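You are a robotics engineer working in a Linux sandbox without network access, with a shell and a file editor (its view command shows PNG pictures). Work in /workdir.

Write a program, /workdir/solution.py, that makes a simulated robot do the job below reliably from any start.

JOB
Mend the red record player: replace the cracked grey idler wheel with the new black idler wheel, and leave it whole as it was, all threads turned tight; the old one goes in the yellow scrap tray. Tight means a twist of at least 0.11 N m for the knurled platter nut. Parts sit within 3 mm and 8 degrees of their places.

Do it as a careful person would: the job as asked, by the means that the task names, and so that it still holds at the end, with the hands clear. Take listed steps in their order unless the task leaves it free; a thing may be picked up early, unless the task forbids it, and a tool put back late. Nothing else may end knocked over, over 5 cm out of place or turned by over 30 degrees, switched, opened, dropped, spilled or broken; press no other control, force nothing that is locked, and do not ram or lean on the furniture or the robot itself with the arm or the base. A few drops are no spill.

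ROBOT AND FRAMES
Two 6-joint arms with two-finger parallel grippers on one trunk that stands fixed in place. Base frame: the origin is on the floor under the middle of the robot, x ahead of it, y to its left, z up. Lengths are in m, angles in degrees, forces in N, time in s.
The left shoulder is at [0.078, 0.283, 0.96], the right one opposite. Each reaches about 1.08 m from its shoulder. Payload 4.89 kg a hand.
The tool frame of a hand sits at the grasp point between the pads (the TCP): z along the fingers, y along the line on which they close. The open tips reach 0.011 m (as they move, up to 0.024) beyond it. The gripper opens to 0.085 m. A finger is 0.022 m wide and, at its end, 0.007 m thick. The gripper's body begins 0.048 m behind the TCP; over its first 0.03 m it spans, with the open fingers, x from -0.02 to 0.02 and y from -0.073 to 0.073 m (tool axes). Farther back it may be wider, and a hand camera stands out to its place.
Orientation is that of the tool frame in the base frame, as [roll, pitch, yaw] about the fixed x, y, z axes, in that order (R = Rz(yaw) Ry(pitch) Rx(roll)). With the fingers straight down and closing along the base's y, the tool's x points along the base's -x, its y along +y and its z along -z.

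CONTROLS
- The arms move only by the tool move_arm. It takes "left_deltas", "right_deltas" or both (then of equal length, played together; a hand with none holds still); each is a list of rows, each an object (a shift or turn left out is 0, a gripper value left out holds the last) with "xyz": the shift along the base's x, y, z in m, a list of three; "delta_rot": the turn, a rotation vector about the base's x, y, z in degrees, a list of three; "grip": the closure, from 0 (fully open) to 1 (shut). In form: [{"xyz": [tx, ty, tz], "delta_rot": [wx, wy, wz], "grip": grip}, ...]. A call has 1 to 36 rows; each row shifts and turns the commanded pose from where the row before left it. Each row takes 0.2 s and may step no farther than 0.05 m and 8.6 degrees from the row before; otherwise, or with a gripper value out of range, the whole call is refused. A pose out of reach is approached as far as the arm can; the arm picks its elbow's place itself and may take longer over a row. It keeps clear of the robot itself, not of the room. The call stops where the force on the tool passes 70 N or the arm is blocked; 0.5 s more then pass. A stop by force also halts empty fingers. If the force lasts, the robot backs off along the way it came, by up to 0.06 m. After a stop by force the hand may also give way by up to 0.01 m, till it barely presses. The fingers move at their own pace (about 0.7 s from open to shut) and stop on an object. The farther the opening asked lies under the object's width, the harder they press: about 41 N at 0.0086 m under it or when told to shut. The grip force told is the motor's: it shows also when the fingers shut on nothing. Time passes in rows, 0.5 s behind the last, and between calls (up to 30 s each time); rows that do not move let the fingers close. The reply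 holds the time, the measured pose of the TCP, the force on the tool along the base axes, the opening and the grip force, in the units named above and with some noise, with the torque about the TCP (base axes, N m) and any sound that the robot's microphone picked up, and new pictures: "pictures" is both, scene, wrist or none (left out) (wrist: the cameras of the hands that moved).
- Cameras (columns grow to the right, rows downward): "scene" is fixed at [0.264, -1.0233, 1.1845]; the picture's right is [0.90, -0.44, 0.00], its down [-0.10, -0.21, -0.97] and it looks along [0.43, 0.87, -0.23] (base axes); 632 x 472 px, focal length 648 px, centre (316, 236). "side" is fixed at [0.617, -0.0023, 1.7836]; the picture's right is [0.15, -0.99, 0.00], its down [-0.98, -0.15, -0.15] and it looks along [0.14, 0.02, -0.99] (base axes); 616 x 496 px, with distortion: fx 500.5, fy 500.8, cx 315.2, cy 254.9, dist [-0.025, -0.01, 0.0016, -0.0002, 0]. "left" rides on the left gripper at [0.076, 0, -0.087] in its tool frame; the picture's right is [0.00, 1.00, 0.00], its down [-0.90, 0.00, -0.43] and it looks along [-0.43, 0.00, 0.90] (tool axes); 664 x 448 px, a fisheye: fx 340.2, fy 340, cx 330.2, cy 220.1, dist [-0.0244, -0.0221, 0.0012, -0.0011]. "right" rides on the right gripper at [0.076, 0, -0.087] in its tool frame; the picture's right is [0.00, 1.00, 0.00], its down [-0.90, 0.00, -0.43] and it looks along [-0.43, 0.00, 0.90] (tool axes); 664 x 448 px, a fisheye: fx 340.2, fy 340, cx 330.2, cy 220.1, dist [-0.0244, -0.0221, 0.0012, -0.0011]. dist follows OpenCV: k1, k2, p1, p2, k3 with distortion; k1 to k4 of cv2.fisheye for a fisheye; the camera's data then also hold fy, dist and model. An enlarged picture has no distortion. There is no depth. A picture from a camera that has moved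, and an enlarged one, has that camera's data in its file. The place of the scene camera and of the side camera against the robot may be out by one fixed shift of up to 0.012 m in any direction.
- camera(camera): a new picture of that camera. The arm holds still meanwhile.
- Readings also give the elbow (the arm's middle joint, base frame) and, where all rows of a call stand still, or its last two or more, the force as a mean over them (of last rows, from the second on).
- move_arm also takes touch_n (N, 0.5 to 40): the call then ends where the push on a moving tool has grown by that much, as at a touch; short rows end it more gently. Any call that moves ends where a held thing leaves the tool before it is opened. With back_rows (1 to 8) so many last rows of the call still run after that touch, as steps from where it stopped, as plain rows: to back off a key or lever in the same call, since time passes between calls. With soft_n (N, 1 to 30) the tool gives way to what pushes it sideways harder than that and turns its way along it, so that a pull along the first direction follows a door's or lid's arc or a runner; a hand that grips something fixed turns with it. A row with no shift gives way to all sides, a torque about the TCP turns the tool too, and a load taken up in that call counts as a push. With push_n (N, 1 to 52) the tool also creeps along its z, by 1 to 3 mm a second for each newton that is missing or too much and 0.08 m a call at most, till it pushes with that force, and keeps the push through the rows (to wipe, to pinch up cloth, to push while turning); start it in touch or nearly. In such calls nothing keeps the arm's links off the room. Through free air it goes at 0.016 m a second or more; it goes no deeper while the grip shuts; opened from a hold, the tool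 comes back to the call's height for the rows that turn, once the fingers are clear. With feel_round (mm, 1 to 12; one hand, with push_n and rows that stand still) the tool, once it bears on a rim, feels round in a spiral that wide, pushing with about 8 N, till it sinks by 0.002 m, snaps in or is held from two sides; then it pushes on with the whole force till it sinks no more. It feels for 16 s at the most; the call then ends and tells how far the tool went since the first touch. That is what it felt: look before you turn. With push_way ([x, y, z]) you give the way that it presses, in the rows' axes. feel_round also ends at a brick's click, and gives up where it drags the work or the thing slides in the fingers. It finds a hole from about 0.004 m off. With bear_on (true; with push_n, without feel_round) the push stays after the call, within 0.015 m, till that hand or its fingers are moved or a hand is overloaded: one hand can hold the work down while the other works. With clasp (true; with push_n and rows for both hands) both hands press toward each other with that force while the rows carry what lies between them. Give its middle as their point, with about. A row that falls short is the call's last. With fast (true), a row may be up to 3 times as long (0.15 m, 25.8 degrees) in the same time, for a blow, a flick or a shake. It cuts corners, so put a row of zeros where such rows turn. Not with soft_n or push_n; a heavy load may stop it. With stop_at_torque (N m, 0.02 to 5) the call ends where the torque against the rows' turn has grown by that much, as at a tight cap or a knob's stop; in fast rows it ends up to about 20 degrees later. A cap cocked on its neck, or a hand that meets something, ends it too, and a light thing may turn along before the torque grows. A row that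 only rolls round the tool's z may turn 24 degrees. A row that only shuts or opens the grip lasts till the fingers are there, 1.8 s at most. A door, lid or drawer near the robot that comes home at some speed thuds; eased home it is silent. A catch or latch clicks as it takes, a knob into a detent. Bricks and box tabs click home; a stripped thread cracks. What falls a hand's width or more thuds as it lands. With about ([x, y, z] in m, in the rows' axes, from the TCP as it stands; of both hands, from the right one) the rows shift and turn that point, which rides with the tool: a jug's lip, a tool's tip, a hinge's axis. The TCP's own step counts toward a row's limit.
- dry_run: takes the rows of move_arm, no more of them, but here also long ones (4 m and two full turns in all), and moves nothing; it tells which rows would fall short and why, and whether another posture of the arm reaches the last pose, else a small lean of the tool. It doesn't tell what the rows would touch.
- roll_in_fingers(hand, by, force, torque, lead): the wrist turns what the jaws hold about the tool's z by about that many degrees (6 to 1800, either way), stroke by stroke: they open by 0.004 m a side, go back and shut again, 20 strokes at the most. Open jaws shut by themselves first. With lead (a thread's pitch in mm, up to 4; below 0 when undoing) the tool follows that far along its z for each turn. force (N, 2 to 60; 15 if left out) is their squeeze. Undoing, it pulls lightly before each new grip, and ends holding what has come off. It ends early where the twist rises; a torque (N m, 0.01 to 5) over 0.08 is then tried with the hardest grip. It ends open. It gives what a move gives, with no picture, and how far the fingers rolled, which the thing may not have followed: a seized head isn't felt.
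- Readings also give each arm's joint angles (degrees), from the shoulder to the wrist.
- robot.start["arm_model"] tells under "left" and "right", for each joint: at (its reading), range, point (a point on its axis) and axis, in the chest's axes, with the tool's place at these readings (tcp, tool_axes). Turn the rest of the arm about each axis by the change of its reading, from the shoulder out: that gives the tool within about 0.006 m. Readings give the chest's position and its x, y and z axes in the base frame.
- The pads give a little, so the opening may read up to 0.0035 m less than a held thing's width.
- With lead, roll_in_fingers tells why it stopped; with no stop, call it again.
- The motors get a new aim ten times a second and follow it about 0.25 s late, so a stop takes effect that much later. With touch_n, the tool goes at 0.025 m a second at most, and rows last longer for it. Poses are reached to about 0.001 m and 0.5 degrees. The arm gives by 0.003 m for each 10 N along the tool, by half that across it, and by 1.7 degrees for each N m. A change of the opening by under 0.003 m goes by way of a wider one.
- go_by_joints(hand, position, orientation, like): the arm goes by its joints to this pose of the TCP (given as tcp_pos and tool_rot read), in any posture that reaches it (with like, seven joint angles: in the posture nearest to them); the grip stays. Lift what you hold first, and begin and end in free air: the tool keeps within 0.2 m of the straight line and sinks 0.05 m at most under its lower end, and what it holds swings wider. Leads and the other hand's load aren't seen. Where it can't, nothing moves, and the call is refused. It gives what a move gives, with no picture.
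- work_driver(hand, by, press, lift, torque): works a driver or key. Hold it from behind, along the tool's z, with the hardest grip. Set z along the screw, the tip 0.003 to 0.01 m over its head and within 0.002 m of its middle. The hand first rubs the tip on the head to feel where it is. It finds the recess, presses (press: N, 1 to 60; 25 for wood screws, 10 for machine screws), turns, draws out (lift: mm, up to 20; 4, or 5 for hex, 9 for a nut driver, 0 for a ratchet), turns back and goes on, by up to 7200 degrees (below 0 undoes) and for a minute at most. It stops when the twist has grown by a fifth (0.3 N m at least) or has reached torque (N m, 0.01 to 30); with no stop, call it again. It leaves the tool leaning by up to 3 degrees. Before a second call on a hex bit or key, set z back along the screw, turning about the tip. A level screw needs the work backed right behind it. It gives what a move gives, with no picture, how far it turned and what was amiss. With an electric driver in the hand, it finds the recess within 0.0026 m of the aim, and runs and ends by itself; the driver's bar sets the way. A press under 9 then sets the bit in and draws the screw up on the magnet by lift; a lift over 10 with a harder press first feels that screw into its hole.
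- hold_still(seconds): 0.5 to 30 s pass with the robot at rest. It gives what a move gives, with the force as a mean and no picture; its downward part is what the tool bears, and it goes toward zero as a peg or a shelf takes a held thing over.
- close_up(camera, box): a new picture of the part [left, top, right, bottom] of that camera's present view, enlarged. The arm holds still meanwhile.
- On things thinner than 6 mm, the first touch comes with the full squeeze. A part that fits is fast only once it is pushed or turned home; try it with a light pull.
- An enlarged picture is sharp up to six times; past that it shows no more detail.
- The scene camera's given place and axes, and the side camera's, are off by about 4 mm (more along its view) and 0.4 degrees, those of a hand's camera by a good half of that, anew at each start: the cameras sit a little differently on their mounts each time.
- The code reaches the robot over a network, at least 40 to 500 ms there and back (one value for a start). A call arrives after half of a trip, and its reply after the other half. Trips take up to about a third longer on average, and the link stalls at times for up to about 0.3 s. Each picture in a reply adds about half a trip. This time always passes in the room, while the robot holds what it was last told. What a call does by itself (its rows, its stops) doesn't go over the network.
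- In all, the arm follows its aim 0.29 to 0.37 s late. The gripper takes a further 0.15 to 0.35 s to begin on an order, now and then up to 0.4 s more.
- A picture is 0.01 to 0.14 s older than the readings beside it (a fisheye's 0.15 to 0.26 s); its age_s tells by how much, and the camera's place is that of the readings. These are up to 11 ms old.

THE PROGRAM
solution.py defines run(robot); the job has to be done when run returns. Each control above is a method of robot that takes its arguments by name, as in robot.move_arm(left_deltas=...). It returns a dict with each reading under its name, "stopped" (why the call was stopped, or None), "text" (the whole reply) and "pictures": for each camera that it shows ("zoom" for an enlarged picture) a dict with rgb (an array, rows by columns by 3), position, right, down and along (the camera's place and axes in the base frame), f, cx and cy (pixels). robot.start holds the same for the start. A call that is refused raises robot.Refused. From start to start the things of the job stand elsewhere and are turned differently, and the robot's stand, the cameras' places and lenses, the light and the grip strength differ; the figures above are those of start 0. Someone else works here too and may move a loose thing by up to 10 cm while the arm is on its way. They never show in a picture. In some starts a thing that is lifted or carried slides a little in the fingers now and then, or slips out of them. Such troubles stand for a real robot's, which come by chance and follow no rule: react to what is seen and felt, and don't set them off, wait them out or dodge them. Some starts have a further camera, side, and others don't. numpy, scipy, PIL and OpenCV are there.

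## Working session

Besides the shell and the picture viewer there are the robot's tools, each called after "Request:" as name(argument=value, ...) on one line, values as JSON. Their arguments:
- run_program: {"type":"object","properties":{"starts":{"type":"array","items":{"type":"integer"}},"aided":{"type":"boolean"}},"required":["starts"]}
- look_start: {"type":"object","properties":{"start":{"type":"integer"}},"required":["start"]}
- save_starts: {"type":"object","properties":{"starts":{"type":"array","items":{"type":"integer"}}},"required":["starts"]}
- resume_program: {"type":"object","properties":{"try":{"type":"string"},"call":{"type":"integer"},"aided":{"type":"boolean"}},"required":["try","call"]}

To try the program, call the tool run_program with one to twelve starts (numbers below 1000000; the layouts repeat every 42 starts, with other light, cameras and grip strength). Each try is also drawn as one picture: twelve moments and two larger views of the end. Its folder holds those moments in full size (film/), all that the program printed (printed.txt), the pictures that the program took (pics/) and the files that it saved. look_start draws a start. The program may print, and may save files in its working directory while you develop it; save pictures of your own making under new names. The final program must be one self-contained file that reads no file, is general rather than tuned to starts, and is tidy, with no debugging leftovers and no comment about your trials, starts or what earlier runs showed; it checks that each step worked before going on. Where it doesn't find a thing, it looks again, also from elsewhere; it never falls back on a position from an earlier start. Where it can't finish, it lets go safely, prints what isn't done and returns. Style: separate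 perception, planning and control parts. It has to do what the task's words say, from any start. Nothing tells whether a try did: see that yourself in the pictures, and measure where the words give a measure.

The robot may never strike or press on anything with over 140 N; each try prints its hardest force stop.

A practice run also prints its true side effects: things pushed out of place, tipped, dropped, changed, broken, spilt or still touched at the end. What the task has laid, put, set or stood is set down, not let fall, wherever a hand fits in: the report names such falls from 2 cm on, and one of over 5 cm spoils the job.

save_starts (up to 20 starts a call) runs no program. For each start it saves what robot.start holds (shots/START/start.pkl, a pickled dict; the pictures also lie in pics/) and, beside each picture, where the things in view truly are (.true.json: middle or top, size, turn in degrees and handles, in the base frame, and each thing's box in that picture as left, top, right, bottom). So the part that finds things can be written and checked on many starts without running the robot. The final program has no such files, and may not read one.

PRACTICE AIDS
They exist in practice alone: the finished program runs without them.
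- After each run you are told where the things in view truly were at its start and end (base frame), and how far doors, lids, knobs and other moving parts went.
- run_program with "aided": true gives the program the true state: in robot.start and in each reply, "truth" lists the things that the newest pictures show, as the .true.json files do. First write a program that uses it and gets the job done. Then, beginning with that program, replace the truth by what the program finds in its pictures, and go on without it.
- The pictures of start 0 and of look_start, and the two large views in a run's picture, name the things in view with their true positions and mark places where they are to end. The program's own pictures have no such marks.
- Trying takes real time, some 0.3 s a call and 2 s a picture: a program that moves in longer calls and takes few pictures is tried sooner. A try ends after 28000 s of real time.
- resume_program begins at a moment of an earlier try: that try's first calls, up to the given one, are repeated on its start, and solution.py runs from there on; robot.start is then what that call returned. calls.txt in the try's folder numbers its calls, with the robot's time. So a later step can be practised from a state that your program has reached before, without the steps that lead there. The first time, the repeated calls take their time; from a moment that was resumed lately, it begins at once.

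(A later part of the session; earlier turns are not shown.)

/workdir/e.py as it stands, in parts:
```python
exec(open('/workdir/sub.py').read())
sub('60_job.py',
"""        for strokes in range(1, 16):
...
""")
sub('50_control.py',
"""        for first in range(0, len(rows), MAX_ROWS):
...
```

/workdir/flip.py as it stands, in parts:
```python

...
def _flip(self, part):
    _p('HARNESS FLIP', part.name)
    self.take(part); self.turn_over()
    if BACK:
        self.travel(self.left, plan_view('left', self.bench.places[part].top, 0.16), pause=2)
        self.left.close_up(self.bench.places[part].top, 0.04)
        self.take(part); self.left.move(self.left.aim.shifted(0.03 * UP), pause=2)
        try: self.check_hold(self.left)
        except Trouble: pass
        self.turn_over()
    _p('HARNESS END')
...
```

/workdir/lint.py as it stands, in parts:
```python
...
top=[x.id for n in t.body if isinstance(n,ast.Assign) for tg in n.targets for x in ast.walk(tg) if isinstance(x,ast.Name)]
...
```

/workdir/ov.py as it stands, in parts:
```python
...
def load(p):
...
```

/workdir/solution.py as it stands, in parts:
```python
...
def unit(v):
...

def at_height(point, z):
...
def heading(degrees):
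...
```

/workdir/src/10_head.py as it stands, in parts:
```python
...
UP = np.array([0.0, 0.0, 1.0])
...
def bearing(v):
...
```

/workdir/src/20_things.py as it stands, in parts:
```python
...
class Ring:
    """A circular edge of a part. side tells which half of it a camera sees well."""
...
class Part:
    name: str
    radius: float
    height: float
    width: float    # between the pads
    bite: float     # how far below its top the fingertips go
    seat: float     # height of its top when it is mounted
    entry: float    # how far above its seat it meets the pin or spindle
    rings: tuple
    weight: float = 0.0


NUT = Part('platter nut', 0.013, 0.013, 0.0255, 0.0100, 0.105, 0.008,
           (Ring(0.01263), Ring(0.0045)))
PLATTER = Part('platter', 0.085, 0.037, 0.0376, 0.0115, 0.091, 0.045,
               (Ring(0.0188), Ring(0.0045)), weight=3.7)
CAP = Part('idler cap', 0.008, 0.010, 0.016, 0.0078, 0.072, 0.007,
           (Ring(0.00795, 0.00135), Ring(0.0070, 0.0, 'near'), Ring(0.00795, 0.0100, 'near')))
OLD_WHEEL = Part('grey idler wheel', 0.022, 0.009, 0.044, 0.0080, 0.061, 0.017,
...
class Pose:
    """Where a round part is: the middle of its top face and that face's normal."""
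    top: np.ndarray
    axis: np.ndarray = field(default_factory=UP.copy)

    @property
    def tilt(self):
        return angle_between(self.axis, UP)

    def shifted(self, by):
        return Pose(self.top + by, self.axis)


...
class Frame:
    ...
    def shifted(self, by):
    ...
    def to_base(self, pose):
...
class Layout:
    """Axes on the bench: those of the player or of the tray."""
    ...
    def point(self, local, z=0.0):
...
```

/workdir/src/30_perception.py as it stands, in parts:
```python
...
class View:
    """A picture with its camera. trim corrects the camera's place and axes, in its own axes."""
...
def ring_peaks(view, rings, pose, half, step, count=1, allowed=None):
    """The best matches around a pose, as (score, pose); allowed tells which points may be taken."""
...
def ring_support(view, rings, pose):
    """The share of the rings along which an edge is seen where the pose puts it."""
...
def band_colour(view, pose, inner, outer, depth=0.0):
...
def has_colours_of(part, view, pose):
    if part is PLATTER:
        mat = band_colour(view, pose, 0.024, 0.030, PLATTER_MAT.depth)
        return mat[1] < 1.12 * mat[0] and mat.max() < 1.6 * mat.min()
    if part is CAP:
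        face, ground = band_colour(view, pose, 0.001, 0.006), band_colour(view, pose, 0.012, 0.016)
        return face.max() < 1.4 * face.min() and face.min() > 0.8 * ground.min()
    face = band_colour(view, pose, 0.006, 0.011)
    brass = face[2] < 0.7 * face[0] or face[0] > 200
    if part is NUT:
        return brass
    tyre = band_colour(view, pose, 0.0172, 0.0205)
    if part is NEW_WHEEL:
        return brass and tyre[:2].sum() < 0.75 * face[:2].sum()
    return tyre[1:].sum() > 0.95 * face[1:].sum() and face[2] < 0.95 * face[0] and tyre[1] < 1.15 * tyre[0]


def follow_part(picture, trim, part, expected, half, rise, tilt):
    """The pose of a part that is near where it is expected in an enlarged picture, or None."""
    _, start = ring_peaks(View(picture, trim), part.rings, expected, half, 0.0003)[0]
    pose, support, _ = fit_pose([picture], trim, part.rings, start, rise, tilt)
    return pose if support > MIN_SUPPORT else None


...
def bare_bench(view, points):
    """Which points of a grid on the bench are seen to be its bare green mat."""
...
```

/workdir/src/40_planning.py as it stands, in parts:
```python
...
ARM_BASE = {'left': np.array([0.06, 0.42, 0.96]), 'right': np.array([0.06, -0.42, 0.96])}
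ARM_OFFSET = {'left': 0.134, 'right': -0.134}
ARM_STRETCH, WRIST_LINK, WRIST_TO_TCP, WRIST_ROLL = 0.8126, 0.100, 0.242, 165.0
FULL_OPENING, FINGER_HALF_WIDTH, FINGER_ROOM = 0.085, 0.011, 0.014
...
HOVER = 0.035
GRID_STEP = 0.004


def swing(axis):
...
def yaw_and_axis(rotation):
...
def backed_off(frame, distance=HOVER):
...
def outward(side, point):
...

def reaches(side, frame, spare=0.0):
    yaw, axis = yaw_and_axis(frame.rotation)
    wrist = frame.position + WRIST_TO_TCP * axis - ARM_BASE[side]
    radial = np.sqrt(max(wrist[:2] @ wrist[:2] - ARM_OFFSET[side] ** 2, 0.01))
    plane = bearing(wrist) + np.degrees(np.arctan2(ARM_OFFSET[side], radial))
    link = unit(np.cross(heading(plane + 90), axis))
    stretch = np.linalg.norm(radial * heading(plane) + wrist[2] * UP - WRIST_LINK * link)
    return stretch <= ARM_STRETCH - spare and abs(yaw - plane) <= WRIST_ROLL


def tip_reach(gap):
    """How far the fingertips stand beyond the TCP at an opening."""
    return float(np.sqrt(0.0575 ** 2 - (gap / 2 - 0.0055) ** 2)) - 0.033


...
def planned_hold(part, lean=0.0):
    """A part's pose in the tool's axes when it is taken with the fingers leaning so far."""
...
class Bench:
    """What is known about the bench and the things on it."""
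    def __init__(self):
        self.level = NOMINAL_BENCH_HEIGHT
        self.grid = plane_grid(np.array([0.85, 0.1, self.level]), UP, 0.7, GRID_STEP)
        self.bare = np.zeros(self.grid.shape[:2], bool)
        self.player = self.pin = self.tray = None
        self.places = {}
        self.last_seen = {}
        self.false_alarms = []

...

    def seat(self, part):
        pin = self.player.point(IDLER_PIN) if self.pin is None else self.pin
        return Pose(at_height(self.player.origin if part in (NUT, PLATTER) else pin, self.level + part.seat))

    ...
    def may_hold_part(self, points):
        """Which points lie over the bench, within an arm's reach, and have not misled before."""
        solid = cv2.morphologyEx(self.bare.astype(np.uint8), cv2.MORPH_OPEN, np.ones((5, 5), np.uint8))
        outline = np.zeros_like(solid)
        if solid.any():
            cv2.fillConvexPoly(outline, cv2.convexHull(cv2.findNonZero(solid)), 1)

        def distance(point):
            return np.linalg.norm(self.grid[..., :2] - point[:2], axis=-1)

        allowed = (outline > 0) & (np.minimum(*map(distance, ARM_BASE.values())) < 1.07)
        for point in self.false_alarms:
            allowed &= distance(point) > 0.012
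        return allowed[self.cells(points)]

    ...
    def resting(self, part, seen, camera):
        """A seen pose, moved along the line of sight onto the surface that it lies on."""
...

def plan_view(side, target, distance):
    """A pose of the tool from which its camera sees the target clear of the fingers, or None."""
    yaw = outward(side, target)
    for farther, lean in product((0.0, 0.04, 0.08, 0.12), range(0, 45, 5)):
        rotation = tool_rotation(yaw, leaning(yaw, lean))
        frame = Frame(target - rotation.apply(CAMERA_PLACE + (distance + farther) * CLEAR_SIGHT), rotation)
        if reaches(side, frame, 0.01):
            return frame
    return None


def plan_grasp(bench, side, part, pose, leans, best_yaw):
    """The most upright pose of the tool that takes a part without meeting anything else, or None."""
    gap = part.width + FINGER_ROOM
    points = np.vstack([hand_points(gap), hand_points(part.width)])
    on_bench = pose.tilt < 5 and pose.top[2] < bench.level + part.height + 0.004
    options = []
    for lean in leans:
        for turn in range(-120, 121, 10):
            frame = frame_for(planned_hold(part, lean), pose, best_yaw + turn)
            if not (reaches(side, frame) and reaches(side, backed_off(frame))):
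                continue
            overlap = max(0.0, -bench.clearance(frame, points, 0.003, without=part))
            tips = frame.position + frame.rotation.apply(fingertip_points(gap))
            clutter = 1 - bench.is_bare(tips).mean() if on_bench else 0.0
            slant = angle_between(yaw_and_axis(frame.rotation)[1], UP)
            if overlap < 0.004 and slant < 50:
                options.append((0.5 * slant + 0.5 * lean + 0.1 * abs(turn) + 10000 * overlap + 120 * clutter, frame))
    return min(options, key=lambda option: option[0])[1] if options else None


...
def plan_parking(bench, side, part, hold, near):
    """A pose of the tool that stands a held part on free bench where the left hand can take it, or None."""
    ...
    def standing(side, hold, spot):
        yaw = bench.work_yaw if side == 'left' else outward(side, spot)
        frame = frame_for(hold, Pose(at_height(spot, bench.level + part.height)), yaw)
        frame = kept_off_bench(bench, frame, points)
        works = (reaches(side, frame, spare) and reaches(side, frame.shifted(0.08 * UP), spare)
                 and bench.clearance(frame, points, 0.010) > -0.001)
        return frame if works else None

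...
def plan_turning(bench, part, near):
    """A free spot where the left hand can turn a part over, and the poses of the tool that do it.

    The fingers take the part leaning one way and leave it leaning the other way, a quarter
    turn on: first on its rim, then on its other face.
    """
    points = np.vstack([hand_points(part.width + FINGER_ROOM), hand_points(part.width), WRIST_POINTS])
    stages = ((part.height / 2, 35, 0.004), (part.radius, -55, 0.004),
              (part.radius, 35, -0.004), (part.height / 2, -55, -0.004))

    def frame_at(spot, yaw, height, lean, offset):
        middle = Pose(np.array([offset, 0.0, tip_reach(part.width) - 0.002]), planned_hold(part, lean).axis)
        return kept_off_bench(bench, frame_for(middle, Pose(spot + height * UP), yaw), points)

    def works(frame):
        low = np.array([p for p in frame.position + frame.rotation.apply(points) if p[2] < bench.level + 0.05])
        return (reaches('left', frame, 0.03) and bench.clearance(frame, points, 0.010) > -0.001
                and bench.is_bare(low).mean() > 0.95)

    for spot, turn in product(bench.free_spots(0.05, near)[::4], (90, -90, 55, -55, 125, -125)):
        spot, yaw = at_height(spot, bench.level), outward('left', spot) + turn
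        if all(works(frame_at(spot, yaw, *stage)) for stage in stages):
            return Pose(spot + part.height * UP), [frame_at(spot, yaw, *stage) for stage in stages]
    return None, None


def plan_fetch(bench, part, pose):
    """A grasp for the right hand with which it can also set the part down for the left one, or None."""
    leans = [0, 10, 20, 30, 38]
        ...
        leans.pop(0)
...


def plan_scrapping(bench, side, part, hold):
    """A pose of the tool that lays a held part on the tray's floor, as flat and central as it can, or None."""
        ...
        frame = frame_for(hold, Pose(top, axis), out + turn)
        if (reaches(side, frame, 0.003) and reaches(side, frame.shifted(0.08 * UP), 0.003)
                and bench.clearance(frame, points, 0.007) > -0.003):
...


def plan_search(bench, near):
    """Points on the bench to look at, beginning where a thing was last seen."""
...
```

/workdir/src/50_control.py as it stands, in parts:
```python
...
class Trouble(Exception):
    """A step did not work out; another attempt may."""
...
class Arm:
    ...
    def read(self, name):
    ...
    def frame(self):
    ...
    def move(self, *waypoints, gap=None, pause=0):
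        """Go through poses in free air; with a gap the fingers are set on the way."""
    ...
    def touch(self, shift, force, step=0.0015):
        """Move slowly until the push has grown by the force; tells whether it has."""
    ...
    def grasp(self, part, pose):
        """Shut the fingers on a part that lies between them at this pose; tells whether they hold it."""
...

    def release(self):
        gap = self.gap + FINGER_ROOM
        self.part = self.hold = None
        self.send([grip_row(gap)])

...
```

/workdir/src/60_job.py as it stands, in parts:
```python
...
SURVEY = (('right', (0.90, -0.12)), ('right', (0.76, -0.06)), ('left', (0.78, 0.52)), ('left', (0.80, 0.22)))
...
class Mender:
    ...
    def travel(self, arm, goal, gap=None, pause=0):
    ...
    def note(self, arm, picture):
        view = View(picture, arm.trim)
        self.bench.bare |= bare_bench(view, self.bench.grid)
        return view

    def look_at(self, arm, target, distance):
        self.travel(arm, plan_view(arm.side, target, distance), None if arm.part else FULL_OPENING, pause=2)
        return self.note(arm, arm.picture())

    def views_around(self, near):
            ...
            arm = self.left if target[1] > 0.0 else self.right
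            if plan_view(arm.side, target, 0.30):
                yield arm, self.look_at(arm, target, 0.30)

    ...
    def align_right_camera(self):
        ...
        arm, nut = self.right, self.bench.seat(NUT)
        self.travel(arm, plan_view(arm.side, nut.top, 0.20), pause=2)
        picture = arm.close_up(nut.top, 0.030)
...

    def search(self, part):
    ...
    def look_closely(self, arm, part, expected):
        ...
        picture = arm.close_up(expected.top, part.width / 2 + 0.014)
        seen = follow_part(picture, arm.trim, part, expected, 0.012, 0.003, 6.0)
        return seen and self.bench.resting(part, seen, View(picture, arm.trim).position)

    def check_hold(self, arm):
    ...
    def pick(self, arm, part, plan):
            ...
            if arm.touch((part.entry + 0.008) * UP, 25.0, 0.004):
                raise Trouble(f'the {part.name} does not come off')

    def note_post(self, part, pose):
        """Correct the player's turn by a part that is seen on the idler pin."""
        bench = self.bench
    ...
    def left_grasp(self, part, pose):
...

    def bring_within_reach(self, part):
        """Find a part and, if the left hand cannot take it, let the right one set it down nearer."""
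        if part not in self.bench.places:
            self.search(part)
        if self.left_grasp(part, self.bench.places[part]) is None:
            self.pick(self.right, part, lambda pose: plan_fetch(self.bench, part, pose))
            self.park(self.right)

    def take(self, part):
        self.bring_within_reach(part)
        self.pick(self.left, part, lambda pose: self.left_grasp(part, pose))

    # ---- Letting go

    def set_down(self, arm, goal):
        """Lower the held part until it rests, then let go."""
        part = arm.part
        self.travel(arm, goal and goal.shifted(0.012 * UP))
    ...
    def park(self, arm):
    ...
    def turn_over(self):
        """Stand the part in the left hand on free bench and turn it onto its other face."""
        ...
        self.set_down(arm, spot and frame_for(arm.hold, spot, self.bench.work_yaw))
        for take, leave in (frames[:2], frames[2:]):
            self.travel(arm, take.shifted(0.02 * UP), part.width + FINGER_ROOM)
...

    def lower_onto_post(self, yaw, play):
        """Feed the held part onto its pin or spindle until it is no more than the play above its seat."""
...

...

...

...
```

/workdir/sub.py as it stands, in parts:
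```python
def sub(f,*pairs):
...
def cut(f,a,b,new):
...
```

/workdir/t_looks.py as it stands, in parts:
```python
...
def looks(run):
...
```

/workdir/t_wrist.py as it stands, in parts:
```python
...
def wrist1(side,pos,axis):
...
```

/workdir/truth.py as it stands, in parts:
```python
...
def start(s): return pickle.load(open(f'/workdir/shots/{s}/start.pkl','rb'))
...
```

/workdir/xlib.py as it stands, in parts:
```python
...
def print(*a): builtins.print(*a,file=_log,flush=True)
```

View /workdir/m.png

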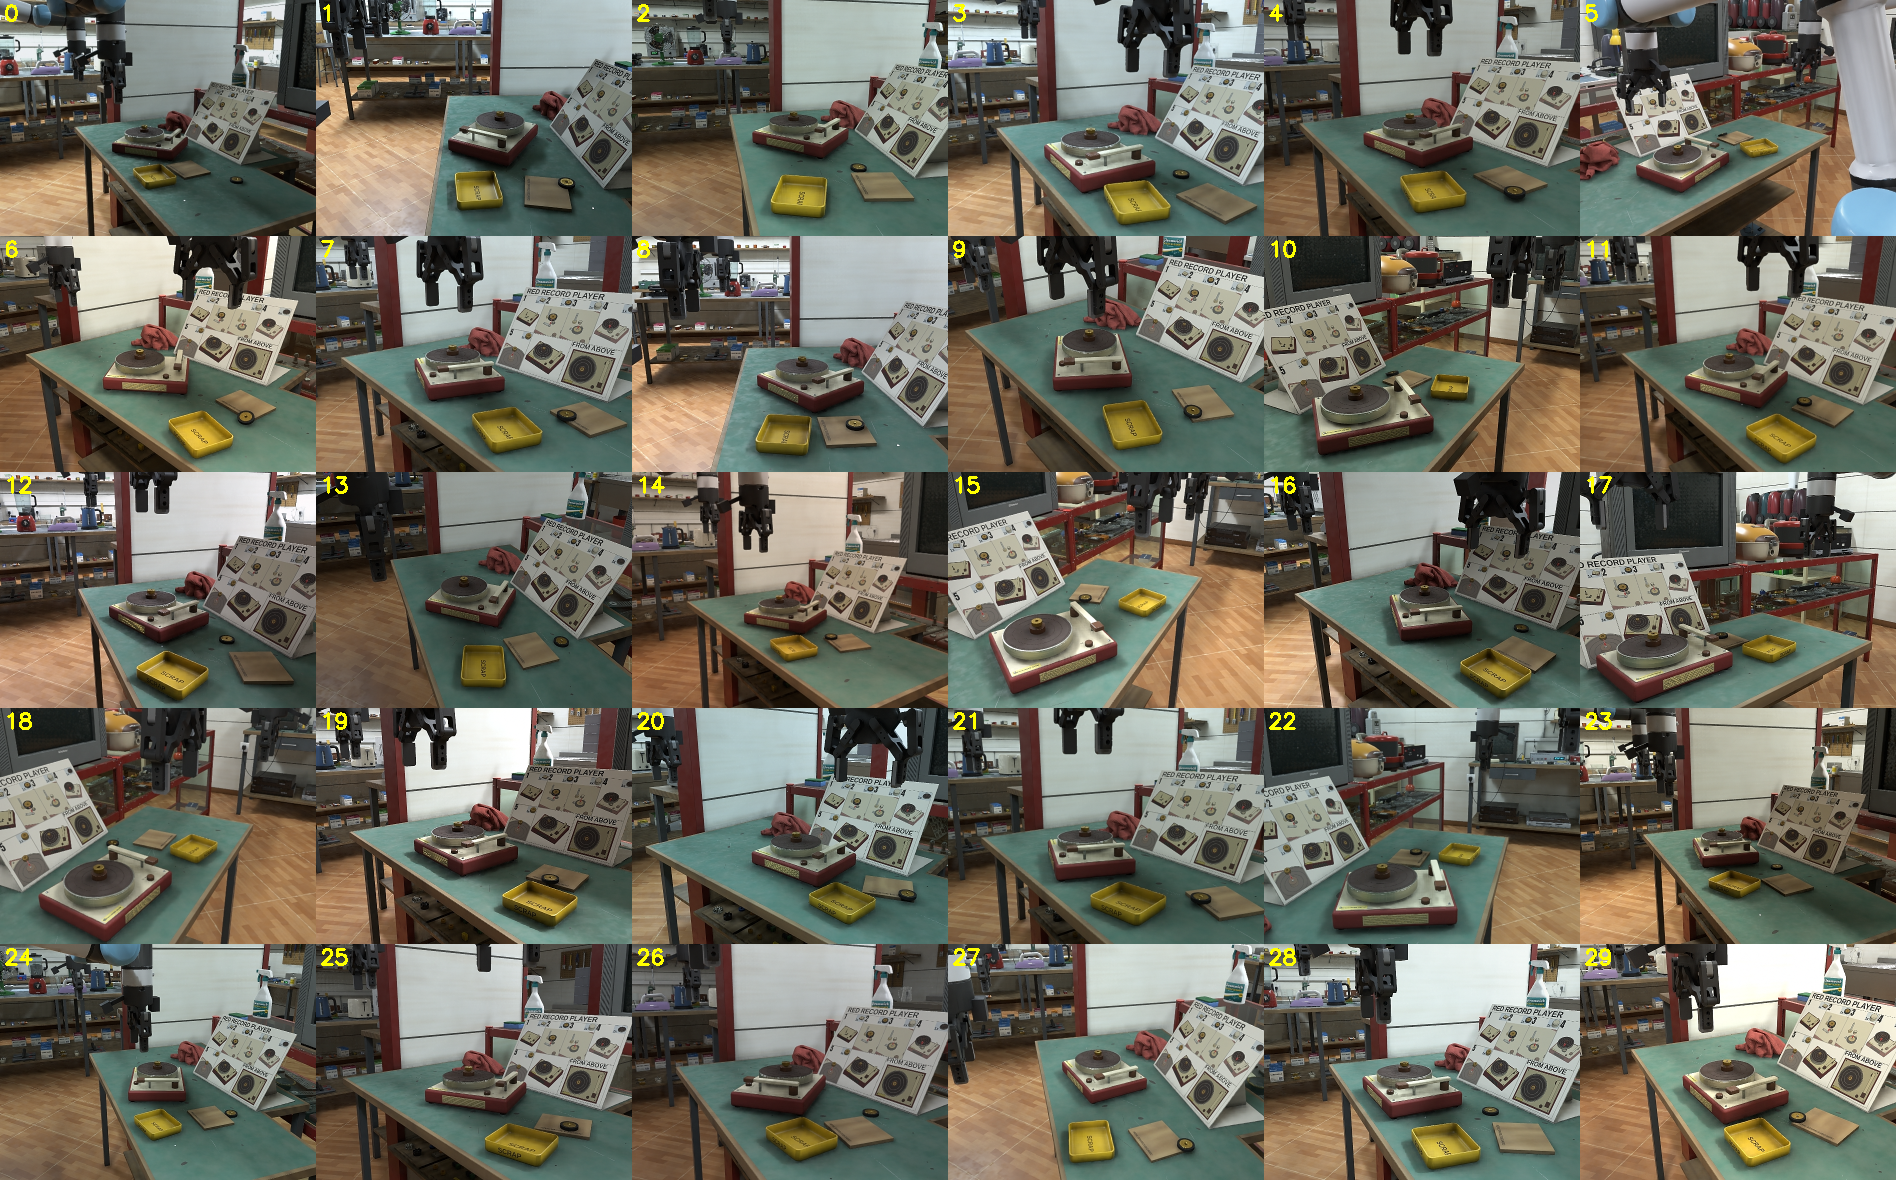

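```bash
cd /workdir && grep -l "leant" runs/*/log.txt; cat > t_wrist2.py <<'EOF'
exec(open('t_wrist.py').read().split("print('hit'")[0])
for d in sorted(glob.glob('runs/02[123]_*'),key=lambda d:int(d.split('start')[1])%42):
    W=[]
    for m in re.finditer(r'#\d+ t\d+ l .*?F\[\s*(\S+)\s+(\S+)\s+(\S+?)\s*\] y(\S+) t(\d+)',open(d+'/log.txt').read()):
        W.append(wrist1('left',np.array([float(x) for x in m.groups()[:3]])/1000,UP))
    W=np.array(W); out=[]
    for pat in ('000_*t.json','0[01]*t.json'):
        b=Bench()
        for f in sorted(glob.glob(d+'/pics/'+pat)):
            j=json.load(open(f)); j['rgb']=cv2.imread(f[:-4]+'png')[...,::-1]; b.bare|=bare_bench(View(j),b.grid)
        s=cv2.morphologyEx(b.bare.astype(np.uint8), cv2.MORPH_OPEN, np.ones((5,5), np.uint8))>0
        P=b.grid[s]; out.append((P[:,0].min(),P[:,1].max(),P[:,1].min()))
    n,lab,st,_=cv2.connectedComponentsWithStats(s.astype(np.uint8)); P=b.grid[lab==1+np.argmax(st[1:,4])]
    c=P[np.argmax(P[:,1]-P[:,0])]; c2=P[np.argmax(-P[:,1]-P[:,0])]
    post=c[:2]+[0.18,0.01]; dist=np.linalg.norm(np.maximum(post-W[:,:2],0),axis=1); i=dist.argmin()
    print(d[9:],'first',np.array(out[0]),'all',np.array(out[1]),'corner',c[:2],'yaw %.0f'%(bearing(c-c2)-90),'near post %.3f'%dist[i],W[i])
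EOF
python t_wrist2.py
```

```text
runs/025_start0/log.txt
start0 first [ 0.61   0.704 -0.464] all [ 0.61   0.708 -0.468] corner [0.61  0.704] yaw 0 near post 0.170 [0.651 0.616 1.219]
start1 first [ 0.662  0.8   -0.368] all [ 0.662  0.8   -0.368] corner [0.666 0.8  ] yaw -0 near post 0.216 [0.801 0.599 1.055]
start44 first [ 0.662  0.612 -0.564] all [ 0.662  0.612 -0.564] corner [0.666 0.608] yaw 0 near post 0.194 [0.652 0.617 1.218]
start3 first [ 0.61   0.712 -0.464] all [ 0.61   0.716 -0.6  ] corner [0.61  0.708] yaw 0 near post 0.171 [0.652 0.616 1.218]
start4 first [ 0.658  0.652 -0.516] all [ 0.658  0.656 -0.516] corner [0.666 0.656] yaw -0 near post 0.200 [0.652 0.617 1.218]
start5 first [ 0.614  0.66  -0.508] all [ 0.614  0.66  -0.508] corner [0.614 0.656] yaw 0 near post 0.151 [0.652 0.616 1.219]
start6 first [ 0.61   0.66  -0.508] all [ 0.61   0.664 -0.508] corner [0.61 0.66] yaw 0 near post 0.147 [0.653 0.617 1.218]
start7 first [ 0.666  0.708 -0.46 ] all [ 0.666  0.72  -0.46 ] corner [0.666 0.708] yaw 0 near post 0.155 [0.806 0.569 1.055]
start8 first [ 0.61   0.704 -0.46 ] all [ 0.61   0.716 -0.46 ] corner [0.61  0.704] yaw 0 near post 0.167 [0.653 0.618 1.218]
start9 first [ 0.61   0.672 -0.512] all [ 0.61   0.672 -0.512] corner [0.614 0.66 ] yaw 0 near post 0.152 [0.652 0.618 1.219]
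start10 first [ 0.662  0.668 -0.516] all [ 0.658  0.672 -0.516] corner [0.666 0.66 ] yaw 0 near post 0.203 [0.65  0.616 1.22 ]
start11 first [ 0.666  0.716 -0.46 ] all [ 0.666  0.716 -0.596] corner [0.67  0.704] yaw -0 near post 0.220 [0.653 0.617 1.219]
start12 first [ 0.61   0.612 -0.6  ] all [ 0.61  0.8  -0.6 ] corner [0.614 0.608] yaw 0 near post 0.141 [0.653 0.616 1.219]
start13 first [ 0.61   0.708 -0.46 ] all [ 0.61   0.712 -0.464] corner [0.614 0.704] yaw 0 near post 0.170 [0.653 0.618 1.218]
start14 first [ 0.61  0.76 -0.42] all [ 0.61  0.76 -0.6 ] corner [0.61  0.756] yaw 0 near post 0.202 [0.652 0.617 1.218]
start15 first [ 0.666  0.664 -0.516] all [ 0.662  0.668 -0.516] corner [0.67 0.66] yaw -0 near post 0.155 [0.827 0.517 1.02 ]
start58 first [ 0.614  0.712 -0.46 ] all [ 0.614  0.8   -0.46 ] corner [0.614 0.708] yaw 0 near post 0.165 [0.733 0.565 1.019]
start17 first [ 0.61   0.704 -0.46 ] all [ 0.61   0.716 -0.46 ] corner [0.614 0.708] yaw 0 near post 0.173 [0.653 0.617 1.219]
start18 first [ 0.662  0.604 -0.568] all [ 0.662  0.608 -0.568] corner [0.67  0.604] yaw -0 near post 0.198 [0.652 0.617 1.22 ]
start19 first [ 0.666  0.68  -0.512] all [ 0.662  0.68  -0.512] corner [0.666 0.66 ] yaw 0 near post 0.134 [0.824 0.538 1.032]
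start20 first [ 0.658  0.708 -0.464] all [ 0.658  0.708 -0.472] corner [0.662 0.708] yaw 0 near post 0.205 [0.802 0.517 1.055]
start21 first [ 0.61   0.8   -0.364] all [ 0.61  0.8  -0.6 ] corner [0.614 0.8  ] yaw -0 near post 0.196 [0.653 0.673 1.019]
start22 first [ 0.606  0.704 -0.464] all [ 0.606  0.704 -0.464] corner [0.61  0.704] yaw 0 near post 0.141 [0.708 0.6   1.057]
start23 first [ 0.662  0.604 -0.552] all [ 0.662  0.672 -0.552] corner [0.67  0.608] yaw -0 near post 0.132 [0.831 0.487 1.035]
start24 first [ 0.614  0.716 -0.476] all [ 0.61   0.716 -0.6  ] corner [0.61  0.708] yaw 0 near post 0.171 [0.652 0.618 1.219]
start25 first [ 0.662  0.8   -0.364] all [ 0.662  0.8   -0.568] corner [0.666 0.8  ] yaw 0 near post 0.274 [0.652 0.617 1.219]
start26 first [ 0.614  0.712 -0.468] all [ 0.614  0.716 -0.468] corner [0.614 0.712] yaw 0 near post 0.177 [0.652 0.616 1.217]
start27 first [ 0.714  0.768 -0.408] all [ 0.714  0.768 -0.408] corner [0.714 0.76 ] yaw 0 near post 0.148 [0.794 0.661 1.054]
start28 first [ 0.606  0.66  -0.524] all [ 0.606  0.66  -0.6  ] corner [0.614 0.66 ] yaw 0 near post 0.150 [0.653 0.618 1.219]
start29 first [ 0.61   0.704 -0.464] all [ 0.61   0.704 -0.464] corner [0.614 0.704] yaw 0 near post 0.172 [0.652 0.617 1.218]
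start30 first [ 0.61   0.708 -0.46 ] all [ 0.61   0.712 -0.46 ] corner [0.614 0.712] yaw 0 near post 0.175 [0.773 0.548 1.036]
start31 first [ 0.61   0.66  -0.512] all [ 0.61   0.66  -0.512] corner [0.61 0.66] yaw 0 near post 0.148 [0.652 0.617 1.218]
```

```bash
cd /workdir && cat t_looks.py; cat > t_under.py <<'EOF'
from t_looks import *
import glob,os
U={'platter nut':[(Ring(0.00765),),(Ring(0.0075),)],'idler cap':[(Ring(0.0033),),(Ring(0.0049),),(Ring(0.0033),Ring(0.0049))]}
POS={('025_start0',177),('025_start0',182),('025_start0',247),('025_start0',252),('024_start42',194),('024_start42',196),('024_start42',202)}
res={}
for d in sorted(glob.glob('runs/02[2345]_*')):
    run=d[5:]
    if not os.path.exists(d+'/looks.pkl'): continue
    for l in looks(run):
        if l['part'] not in U or l['result'] is None: continue
        v=View(l['pic'],l['trim']); p=Pose(*l['result']); sc=[]
        for rings in U[l['part']]:
            s,q=ring_peaks(v,rings,p,0.003,0.0002)[0]; sc+= [s,ring_support(v,rings,q)]
        pos=(run,l['call']) in POS
        res.setdefault((l['part'],l['fn'],pos),[]).append((sc,run,l['call']))
for k,v in sorted(res.items()):
    a=np.array([x[0] for x in v])
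    if k[2]: print(k,np.round(a,2).tolist())
    else: print(k,len(v),'max',np.round(a.max(0),2),[v[i][1:] for i in a.argmax(0)[:2]],'p95',np.round(np.percentile(a,95,axis=0),2))
EOF
python t_under.py
```

```text
import pickle,glob,sys,cv2,numpy as np
src=''.join(open(f).read() for f in sorted(glob.glob('/workdir/src/*.py')))
exec(src)
np.set_printoptions(precision=1, suppress=True, linewidth=220)
PARTS={p.name:p for p in (NUT,PLATTER,CAP,OLD_WHEEL,NEW_WHEEL)}
def looks(run):
    L=pickle.load(open(f'/workdir/runs/{run}/looks.pkl','rb'))
    for l in L:
        l['pic']['rgb']=cv2.imdecode(l['pic']['rgb'],1); l['run']=run
    return L
if __name__=='__main__':
    ims=[]
    for run in sys.argv[1:]:
        for l in looks(run):
            print(run,l['fn'],l['call'],l['part'],l['pic']['rgb'].shape,l['result'] and l['result'][0]*1000)
            im=cv2.resize(l['pic']['rgb'][...,::-1].copy(),(300,300))
            cv2.putText(im,f"{l['call']} {l['fn'][:6]}",(3,15),0,0.5,(0,255,255))
            ims.append(im)
    while len(ims)%6: ims.append(ims[0]*0)
    cv2.imwrite('m.png',np.vstack([np.hstack(ims[i:i+6]) for i in range(0,len(ims),6)]))
('idler cap', 'find_held_part', False) 30 max [0.3 0.6 0.4 0.7 0.3 0.5] [('023_start19', 135), ('024_start48', 218)] p95 [0.3 0.5 0.4 0.6 0.3 0.5]
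('idler cap', 'find_held_part', True) [[0.63, 0.89, 0.46, 0.56, 0.47, 0.64]]
('idler cap', 'follow_part', False) 107 max [0.3 0.3 0.4 0.4 0.3 0.3] [('024_start47', 107), ('023_start20', 141)] p95 [0.3 0.3 0.4 0.4 0.3 0.3]
('idler cap', 'follow_part', True) [[0.97, 1.0, 0.36, 0.24, 0.61, 0.66]]
('idler cap', 'recognise_part', False) 8 max [0.2 0.3 0.3 0.3 0.3 0.3] [('024_start47', 105), ('024_start43', 105)] p95 [0.2 0.2 0.3 0.3 0.3 0.3]
('platter nut', 'find_held_part', False) 28 max [0.3 0.3 0.3 0.3] [('025_start0', 330), ('023_start23', 160)] p95 [0.3 0.3 0.3 0.3]
('platter nut', 'find_held_part', True) [[0.59, 0.65, 0.62, 0.65], [0.61, 0.77, 0.61, 0.79]]
('platter nut', 'follow_part', False) 173 max [0.2 0.3 0.2 0.3] [('024_start49', 270), ('024_start49', 100)] p95 [0.2 0.2 0.2 0.2]
('platter nut', 'follow_part', True) [[0.89, 0.85, 0.74, 0.52], [0.59, 0.58, 0.59, 0.65]]
('platter nut', 'recognise_part', False) 15 max [0.2 0.2 0.2 0.2] [('024_start48', 253), ('024_start47', 260)] p95 [0.2 0.2 0.2 0.2]
('platter nut', 'recognise_part', True) [[0.74, 0.27, 0.63, 0.66]]
```

```bash
cd /workdir && python - <<'EOF'
exec(open('/workdir/sub.py').read())
sub('20_things.py', '''    weight: float = 0.0
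''', '''    weight: float = 0.0
    underside: tuple = ()   # rings that show only when it lies upside down
''', '''           (Ring(0.01263), Ring(0.0045)))''', '''           (Ring(0.01263), Ring(0.0045)), underside=(Ring(0.00765),))''',
'''           (Ring(0.00795, 0.00135), Ring(0.0070, 0.0, 'near'), Ring(0.00795, 0.0100, 'near')))''',
'''           (Ring(0.00795, 0.00135), Ring(0.0070, 0.0, 'near'), Ring(0.00795, 0.0100, 'near')),
           underside=(Ring(0.0033),))''',
'''    axis: np.ndarray = field(default_factory=UP.copy)
''', '''    axis: np.ndarray = field(default_factory=UP.copy)
    upside_down: bool = False
''')
sub('30_perception.py', '''band_colour(view, pose, 0.001, 0.006), band''', '''band_colour(view, pose, 0.005, 0.0065), band''',
'''def follow_part(''', '''def shows_underside(view, part, pose):
    return bool(part.underside) and ring_peaks(view, part.underside, pose, 0.003, 0.0002)[0][0] > 0.48


def follow_part(''')
cut('40_planning.py', 'def reaches(', 'def tip_reach', '''def reaches(bench, side, frame, spare=0.0):
    """Whether an arm gets to a pose of the tool, with some stretch to spare and clear of the wall."""
    yaw, axis = yaw_and_axis(frame.rotation)
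    wrist = frame.position + WRIST_TO_TCP * axis - ARM_BASE[side]
    radial = np.sqrt(max(wrist[:2] @ wrist[:2] - ARM_OFFSET[side] ** 2, 0.01))
    plane = bearing(wrist) + np.degrees(np.arctan2(ARM_OFFSET[side], radial))
    forearm_end = radial * heading(plane) + wrist[2] * UP - WRIST_LINK * unit(np.cross(heading(plane + 90), axis))
    return (np.linalg.norm(forearm_end) <= ARM_STRETCH - spare and abs(yaw - plane) <= WRIST_ROLL
            and not bench.is_near_wall(ARM_BASE[side] + forearm_end))


''')
sub('40_planning.py', '''        self.player = self.pin = self.tray = None
''', '''        self.outline = np.zeros_like(self.bare)
        self.corner = np.full(2, np.inf)
        self.player = self.pin = self.tray = None
''', '''    def seat(self, part):
''', '''    def add_bare(self, seen):
        """Take in more bare bench, and with it the bench's outline and its front left corner."""
        self.bare |= seen
        solid = cv2.morphologyEx(self.bare.astype(np.uint8), cv2.MORPH_OPEN, np.ones((5, 5), np.uint8))
        if solid.any():
            self.outline = cv2.fillConvexPoly(0 * solid, cv2.convexHull(cv2.findNonZero(solid)), 1) > 0
            points = self.grid[solid > 0][:, :2]
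            self.corner = points[np.argmax(points[:, 1] - 2 * points[:, 0])]

    def is_near_wall(self, point):
        """A wall stands past the bench's left end, a little way back from its front edge."""
        return bool(np.all(point[:2] > self.corner + WALL_MARGIN))

    def seat(self, part):
''', '''        solid = cv2.morphologyEx(self.bare.astype(np.uint8), cv2.MORPH_OPEN, np.ones((5, 5), np.uint8))
        outline = np.zeros_like(solid)
        if solid.any():
            cv2.fillConvexPoly(outline, cv2.convexHull(cv2.findNonZero(solid)), 1)

        def distance(point):
''', '''        def distance(point):
''', '''(outline > 0) & (np''', '''self.outline & (np''',
'''GRID_STEP = 0.004
''', '''GRID_STEP = 0.004
WALL_MARGIN = np.array([0.09, -0.07])
''', 'def plan_view(side,', 'def plan_view(bench, side,', 'if reaches(side, frame, 0.01):', 'if reaches(bench, side, frame, 0.01):',
'(reaches(side, frame) and reaches(side, backed_off(frame)))', '(reaches(bench, side, frame) and reaches(bench, side, backed_off(frame)))',
'(reaches(side, frame, spare) and reaches(side, frame.shifted(0.08 * UP), spare)', '(reaches(bench, side, frame, spare) and reaches(bench, side, frame.shifted(0.08 * UP), spare)',
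'(reaches(side, frame, 0.003) and reaches(side, frame.shifted(0.08 * UP), 0.003)', '(reaches(bench, side, frame, 0.003) and reaches(bench, side, frame.shifted(0.08 * UP), 0.003)',
"(reaches('left', frame, 0.03)", "(reaches(bench, 'left', frame, 0.03)",
'''    stages = ((part.height / 2, 35, 0.004), (part.radius, -55, 0.004),
              (part.radius, 35, -0.004), (part.height / 2, -55, -0.004))
''', '''    flat, on_rim = part.height / 2, part.radius
    stages = ((flat, 35, 0.004), (on_rim, -55, 0.004), (on_rim, -10, 0.0), (on_rim, 35, -0.004), (flat, -55, -0.004))
''', '(90, -90, 55, -55, 125, -125)', '(125, 90, -90)',
'''    The fingers take the part leaning one way and leave it leaning the other way, a quarter
    turn on: first on its rim, then on its other face.
''', '''    The fingers take the part leaning one way and leave it on its rim, leaning the other way.
    They swing back on either side of it, take it again and leave it on its other face.
''')
cut('40_planning.py', 'def plan_fetch(', 'def plan_scrapping', '''def plan_fetch(bench, side, part, pose):
    """A grasp, leaning if need be, with which a hand can also set the part down for the left one, or None."""
    leans = [0, 10, 20, 30, 38]
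    while leans and plan_parking(bench, side, part, planned_hold(part, leans[0]), pose.top) is None:
        leans.pop(0)
    return plan_grasp(bench, side, part, pose, leans, outward(side, pose.top))


''')
sub('50_control.py', '''    def release(self):
        gap = self.gap + FINGER_ROOM
''', '''    def release(self, room=FINGER_ROOM):
        gap = self.gap + room
''')
sub('60_job.py', 'self.bench.bare |= bare_bench(view, self.bench.grid)', 'self.bench.add_bare(bare_bench(view, self.bench.grid))',
'''        self.travel(arm, plan_view(arm.side, target, distance), None if arm.part else FULL_OPENING, pause=2)
''', '''        self.travel(arm, plan_view(self.bench, arm.side, target, distance), None if arm.part else FULL_OPENING, pause=2)
''', 'if plan_view(arm.side, target, 0.30):', 'if plan_view(self.bench, arm.side, target, 0.30):',
'plan_view(arm.side, nut.top, 0.20)', 'plan_view(self.bench, arm.side, nut.top, 0.20)',
'''        seen = follow_part(picture, arm.trim, part, expected, 0.012, 0.003, 6.0)
        return seen and self.bench.resting(part, seen, View(picture, arm.trim).position)
''', '''        view = View(picture, arm.trim)
        seen = follow_part(picture, arm.trim, part, expected, 0.012, 0.003, 6.0)
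        if seen and shows_underside(view, part, seen):
            return replace(self.bench.resting(part, Pose(seen.top), view.position), upside_down=True)
        return seen and self.bench.resting(part, seen, view.position)
''', '''                raise Trouble(f'the {part.name} does not come off')

    def note_post''', '''                raise Trouble(f'the {part.name} does not come off')
        return pose

    def note_post''')
cut('60_job.py', '    def bring_within_reach', '    # ---- Letting go', '''    def bring_within_reach(self, part):
        """Find a part and, if the left hand cannot take it squarely, have it set down in a better place."""
        bench = self.bench
        if part not in bench.places:
            self.search(part)
        if self.left_grasp(part, bench.places[part]) is None:
            arm = self.right if plan_fetch(bench, 'right', part, bench.places[part]) else self.left
            self.pick(arm, part, lambda pose: plan_fetch(bench, arm.side, part, pose))
            self.park(arm)

    def take(self, part):
        self.bring_within_reach(part)
        if self.pick(self.left, part, lambda pose: self.left_grasp(part, pose)).upside_down:
            self.turn_over()
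            raise Trouble(f'the {part.name} lay upside down')

''')
cut('60_job.py', '        for take, leave in (frames[:2]', '    def lower_onto_post', '''        take, on_rim, swung, take_again, leave = frames
        clear = 0.0035 * UP

        def quarter_turn(start, goal):
            arm.touch(start.position - arm.aim.position, 4.0, 0.0025)
            if not arm.grasp(part, spot):
                raise Trouble(f'the {part.name} could not be turned over')
            arm.move(start.shifted(HOVER * UP), goal.shifted(HOVER * UP), goal.shifted(0.006 * UP))
            arm.touch(-0.009 * UP, 3.0)
            arm.release(0.006)

        self.travel(arm, take.shifted(0.02 * UP), part.width + FINGER_ROOM)
        quarter_turn(take, on_rim)
        arm.move(on_rim.shifted(clear), swung.shifted(clear), take_again.shifted(clear))
        quarter_turn(take_again, leave)
        arm.move(arm.aim.shifted(HOVER * UP))

''')
EOF
sed -i "s/plan_view('left'/plan_view(self.bench, 'left'/" flip.py; ./build.sh; echo "BACK=False; FLIPS=('platter nut','idler cap')" >> solution.py; cat flip.py >> solution.py
cat > t_wall.py <<'EOF'
exec(open('t_wrist.py').read().split("print('hit'")[0])
import time
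for d in sorted(glob.glob('runs/02[123]_*'),key=lambda d:int(d.split('start')[1])%42):
    b=Bench(); out=[]
    for f in sorted(glob.glob(d+'/pics/0[01]*t.json')):
        j=json.load(open(f)); j['rgb']=cv2.imread(f[:-4]+'png')[...,::-1]; b.add_bare(bare_bench(View(j),b.grid)); out.append(b.corner)
    log=open(d+'/log.txt').read()
    hub=np.array([float(x) for x in re.findall(r'spot_candidates \[P\[\s*(\S+)\s+(\S+)\s+(82\S+?)\s*\]',log)[0]])/1000
    yaw=float(re.findall(r'find_player_yaw (\S+)',log)[0]); b.player=Layout(hub,yaw)
    views=[plan_view(b,s,at_height(p,.73),.34) is not None for s,p in SURVEY]
    n=sum(plan_view(b,'left' if t[1]>0 else 'right',t,.3) is not None for t in plan_search(b,hub))
    pl=plan_parking(b,'left',PLATTER,planned_hold(PLATTER),hub); b.places[PLATTER]=pl.to_base(planned_hold(PLATTER))
    t0=time.time(); tu=[plan_turning(b,p,hub)[0] for p in (NUT,CAP)]
    print(d[9:],out[0],out[-1],all(views),n,pl.position,[t and t.top[:2] for t in tu],round(time.time()-t0,1))
EOF
python t_wall.py
```

```text
unused: [] long lines: [] lines 1446
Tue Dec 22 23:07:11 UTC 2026
start0 [0.61  0.704] [0.61  0.704] True 13 [0.714 0.444 0.778] [array([0.81, 0.54]), array([0.81, 0.54])] 0.4
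start1 [0.666 0.796] [0.666 0.8  ] True 13 [0.93  0.492 0.778] [array([0.714, 0.444]), array([0.714, 0.444])] 0.2
start44 [0.666 0.608] [0.666 0.608] True 13 [0.774 0.372 0.778] [array([0.714, 0.   ]), array([0.714, 0.   ])] 0.2
start3 [0.61  0.708] [0.61  0.708] True 13 [0.762 0.408 0.778] [array([0.918, 0.372]), array([0.918, 0.372])] 0.1
start4 [0.666 0.652] [0.666 0.656] True 13 [0.846 0.372 0.778] [array([0.714, 0.156]), array([0.726, 0.12 ])] 0.1
start5 [0.614 0.656] [0.614 0.656] True 13 [0.798 0.408 0.778] [array([0.666, 0.372]), array([0.666, 0.036])] 0.1
start6 [0.61 0.66] [0.61 0.66] True 13 [0.714 0.36  0.778] [array([0.846, 0.42 ]), array([0.846, 0.396])] 0.3
start7 [0.666 0.704] [0.666 0.708] True 13 [0.93  0.456 0.778] [array([0.714, 0.384]), array([0.714, 0.384])] 0.1
start8 [0.61  0.704] [0.61  0.704] True 13 [0.726 0.348 0.778] [array([ 0.666, -0.048]), array([0.666, 0.024])] 0.2
start9 [0.614 0.656] [0.614 0.66 ] True 13 [0.906 0.384 0.778] [array([0.666, 0.288]), array([0.666, 0.288])] 0.1
start10 [0.666 0.66 ] [0.666 0.66 ] True 13 [0.774 0.36  0.778] [array([0.714, 0.204]), array([0.714, 0.204])] 0.1
start11 [0.666 0.696] [0.666 0.696] True 13 [0.774 0.384 0.778] [array([0.882, 0.48 ]), array([0.894, 0.468])] 0.2
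start12 [0.614 0.608] [0.614 0.608] True 13 [0.75  0.36  0.778] [array([0.666, 0.468]), array([0.666, 0.468])] 0.2
start13 [0.614 0.704] [0.614 0.704] True 13 [0.918 0.372 0.778] [array([0.666, 0.324]), array([0.666, 0.324])] 0.2
start14 [0.614 0.756] [0.61  0.756] True 13 [0.726 0.42  0.778] [array([0.858, 0.516]), array([0.858, 0.516])] 0.2
start15 [0.666 0.652] [0.666 0.652] True 13 [0.942 0.396 0.778] [array([0.738, 0.288]), array([0.738, 0.288])] 0.1
start58 [0.614 0.704] [0.614 0.708] True 13 [0.894 0.432 0.778] [array([0.678, 0.228]), array([0.678, 0.228])] 0.1
start17 [0.614 0.704] [0.614 0.708] True 13 [0.858 0.372 0.778] [array([0.678, 0.156]), array([0.678, 0.156])] 0.2
start18 [0.67  0.604] [0.67  0.604] True 13 [0.774 0.432 0.778] [array([0.714, 0.204]), array([0.714, 0.168])] 0.2
start19 [0.67 0.66] [0.666 0.66 ] True 13 [0.846 0.384 0.778] [array([0.714, 0.42 ]), array([0.714, 0.42 ])] 0.2
start20 [0.662 0.704] [0.662 0.708] True 13 [0.918 0.396 0.778] [array([0.75 , 0.156]), array([0.762, 0.132])] 0.1
start21 [0.614 0.8  ] [0.614 0.8  ] True 13 [0.882 0.552 0.778] [array([0.726, 0.576]), array([0.726, 0.576])] 0.1
start22 [0.61  0.704] [0.61  0.704] True 13 [0.75  0.384 0.778] [array([0.846, 0.492]), array([0.846, 0.492])] 0.2
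start23 [0.67  0.604] [0.67  0.608] True 13 [0.93  0.36  0.778] [array([0.726, 0.204]), array([0.738, 0.204])] 0.1
start24 [0.614 0.708] [0.61  0.708] True 13 [0.87  0.372 0.778] [array([0.678, 0.288]), array([0.678, 0.288])] 0.1
start25 [0.666 0.8  ] [0.666 0.8  ] True 13 [0.786 0.468 0.778] [array([0.714, 0.216]), array([0.726, 0.264])] 0.1
start26 [0.614 0.712] [0.614 0.712] True 13 [0.726 0.372 0.778] [array([0.834, 0.468]), array([0.834, 0.468])] 0.2
start27 [0.714 0.76 ] [0.714 0.76 ] True 13 [0.87  0.528 0.778] [array([0.762, 0.612]), array([0.762, 0.228])] 0.1
start28 [0.614 0.656] [0.614 0.66 ] True 13 [0.762 0.396 0.778] [array([0.678, 0.504]), array([0.678, 0.504])] 0.2
start29 [0.614 0.704] [0.614 0.704] True 13 [0.786 0.36  0.778] [array([0.702, 0.468]), array([0.702, 0.468])] 0.2
start30 [0.614 0.708] [0.614 0.712] True 13 [0.894 0.432 0.778] [array([0.702, 0.276]), array([0.714, 0.288])] 0.1
start31 [0.614 0.66 ] [0.61 0.66] True 13 [0.834 0.348 0.778] [array([0.666, 0.216]), array([0.666, 0.168])] 0.1
```

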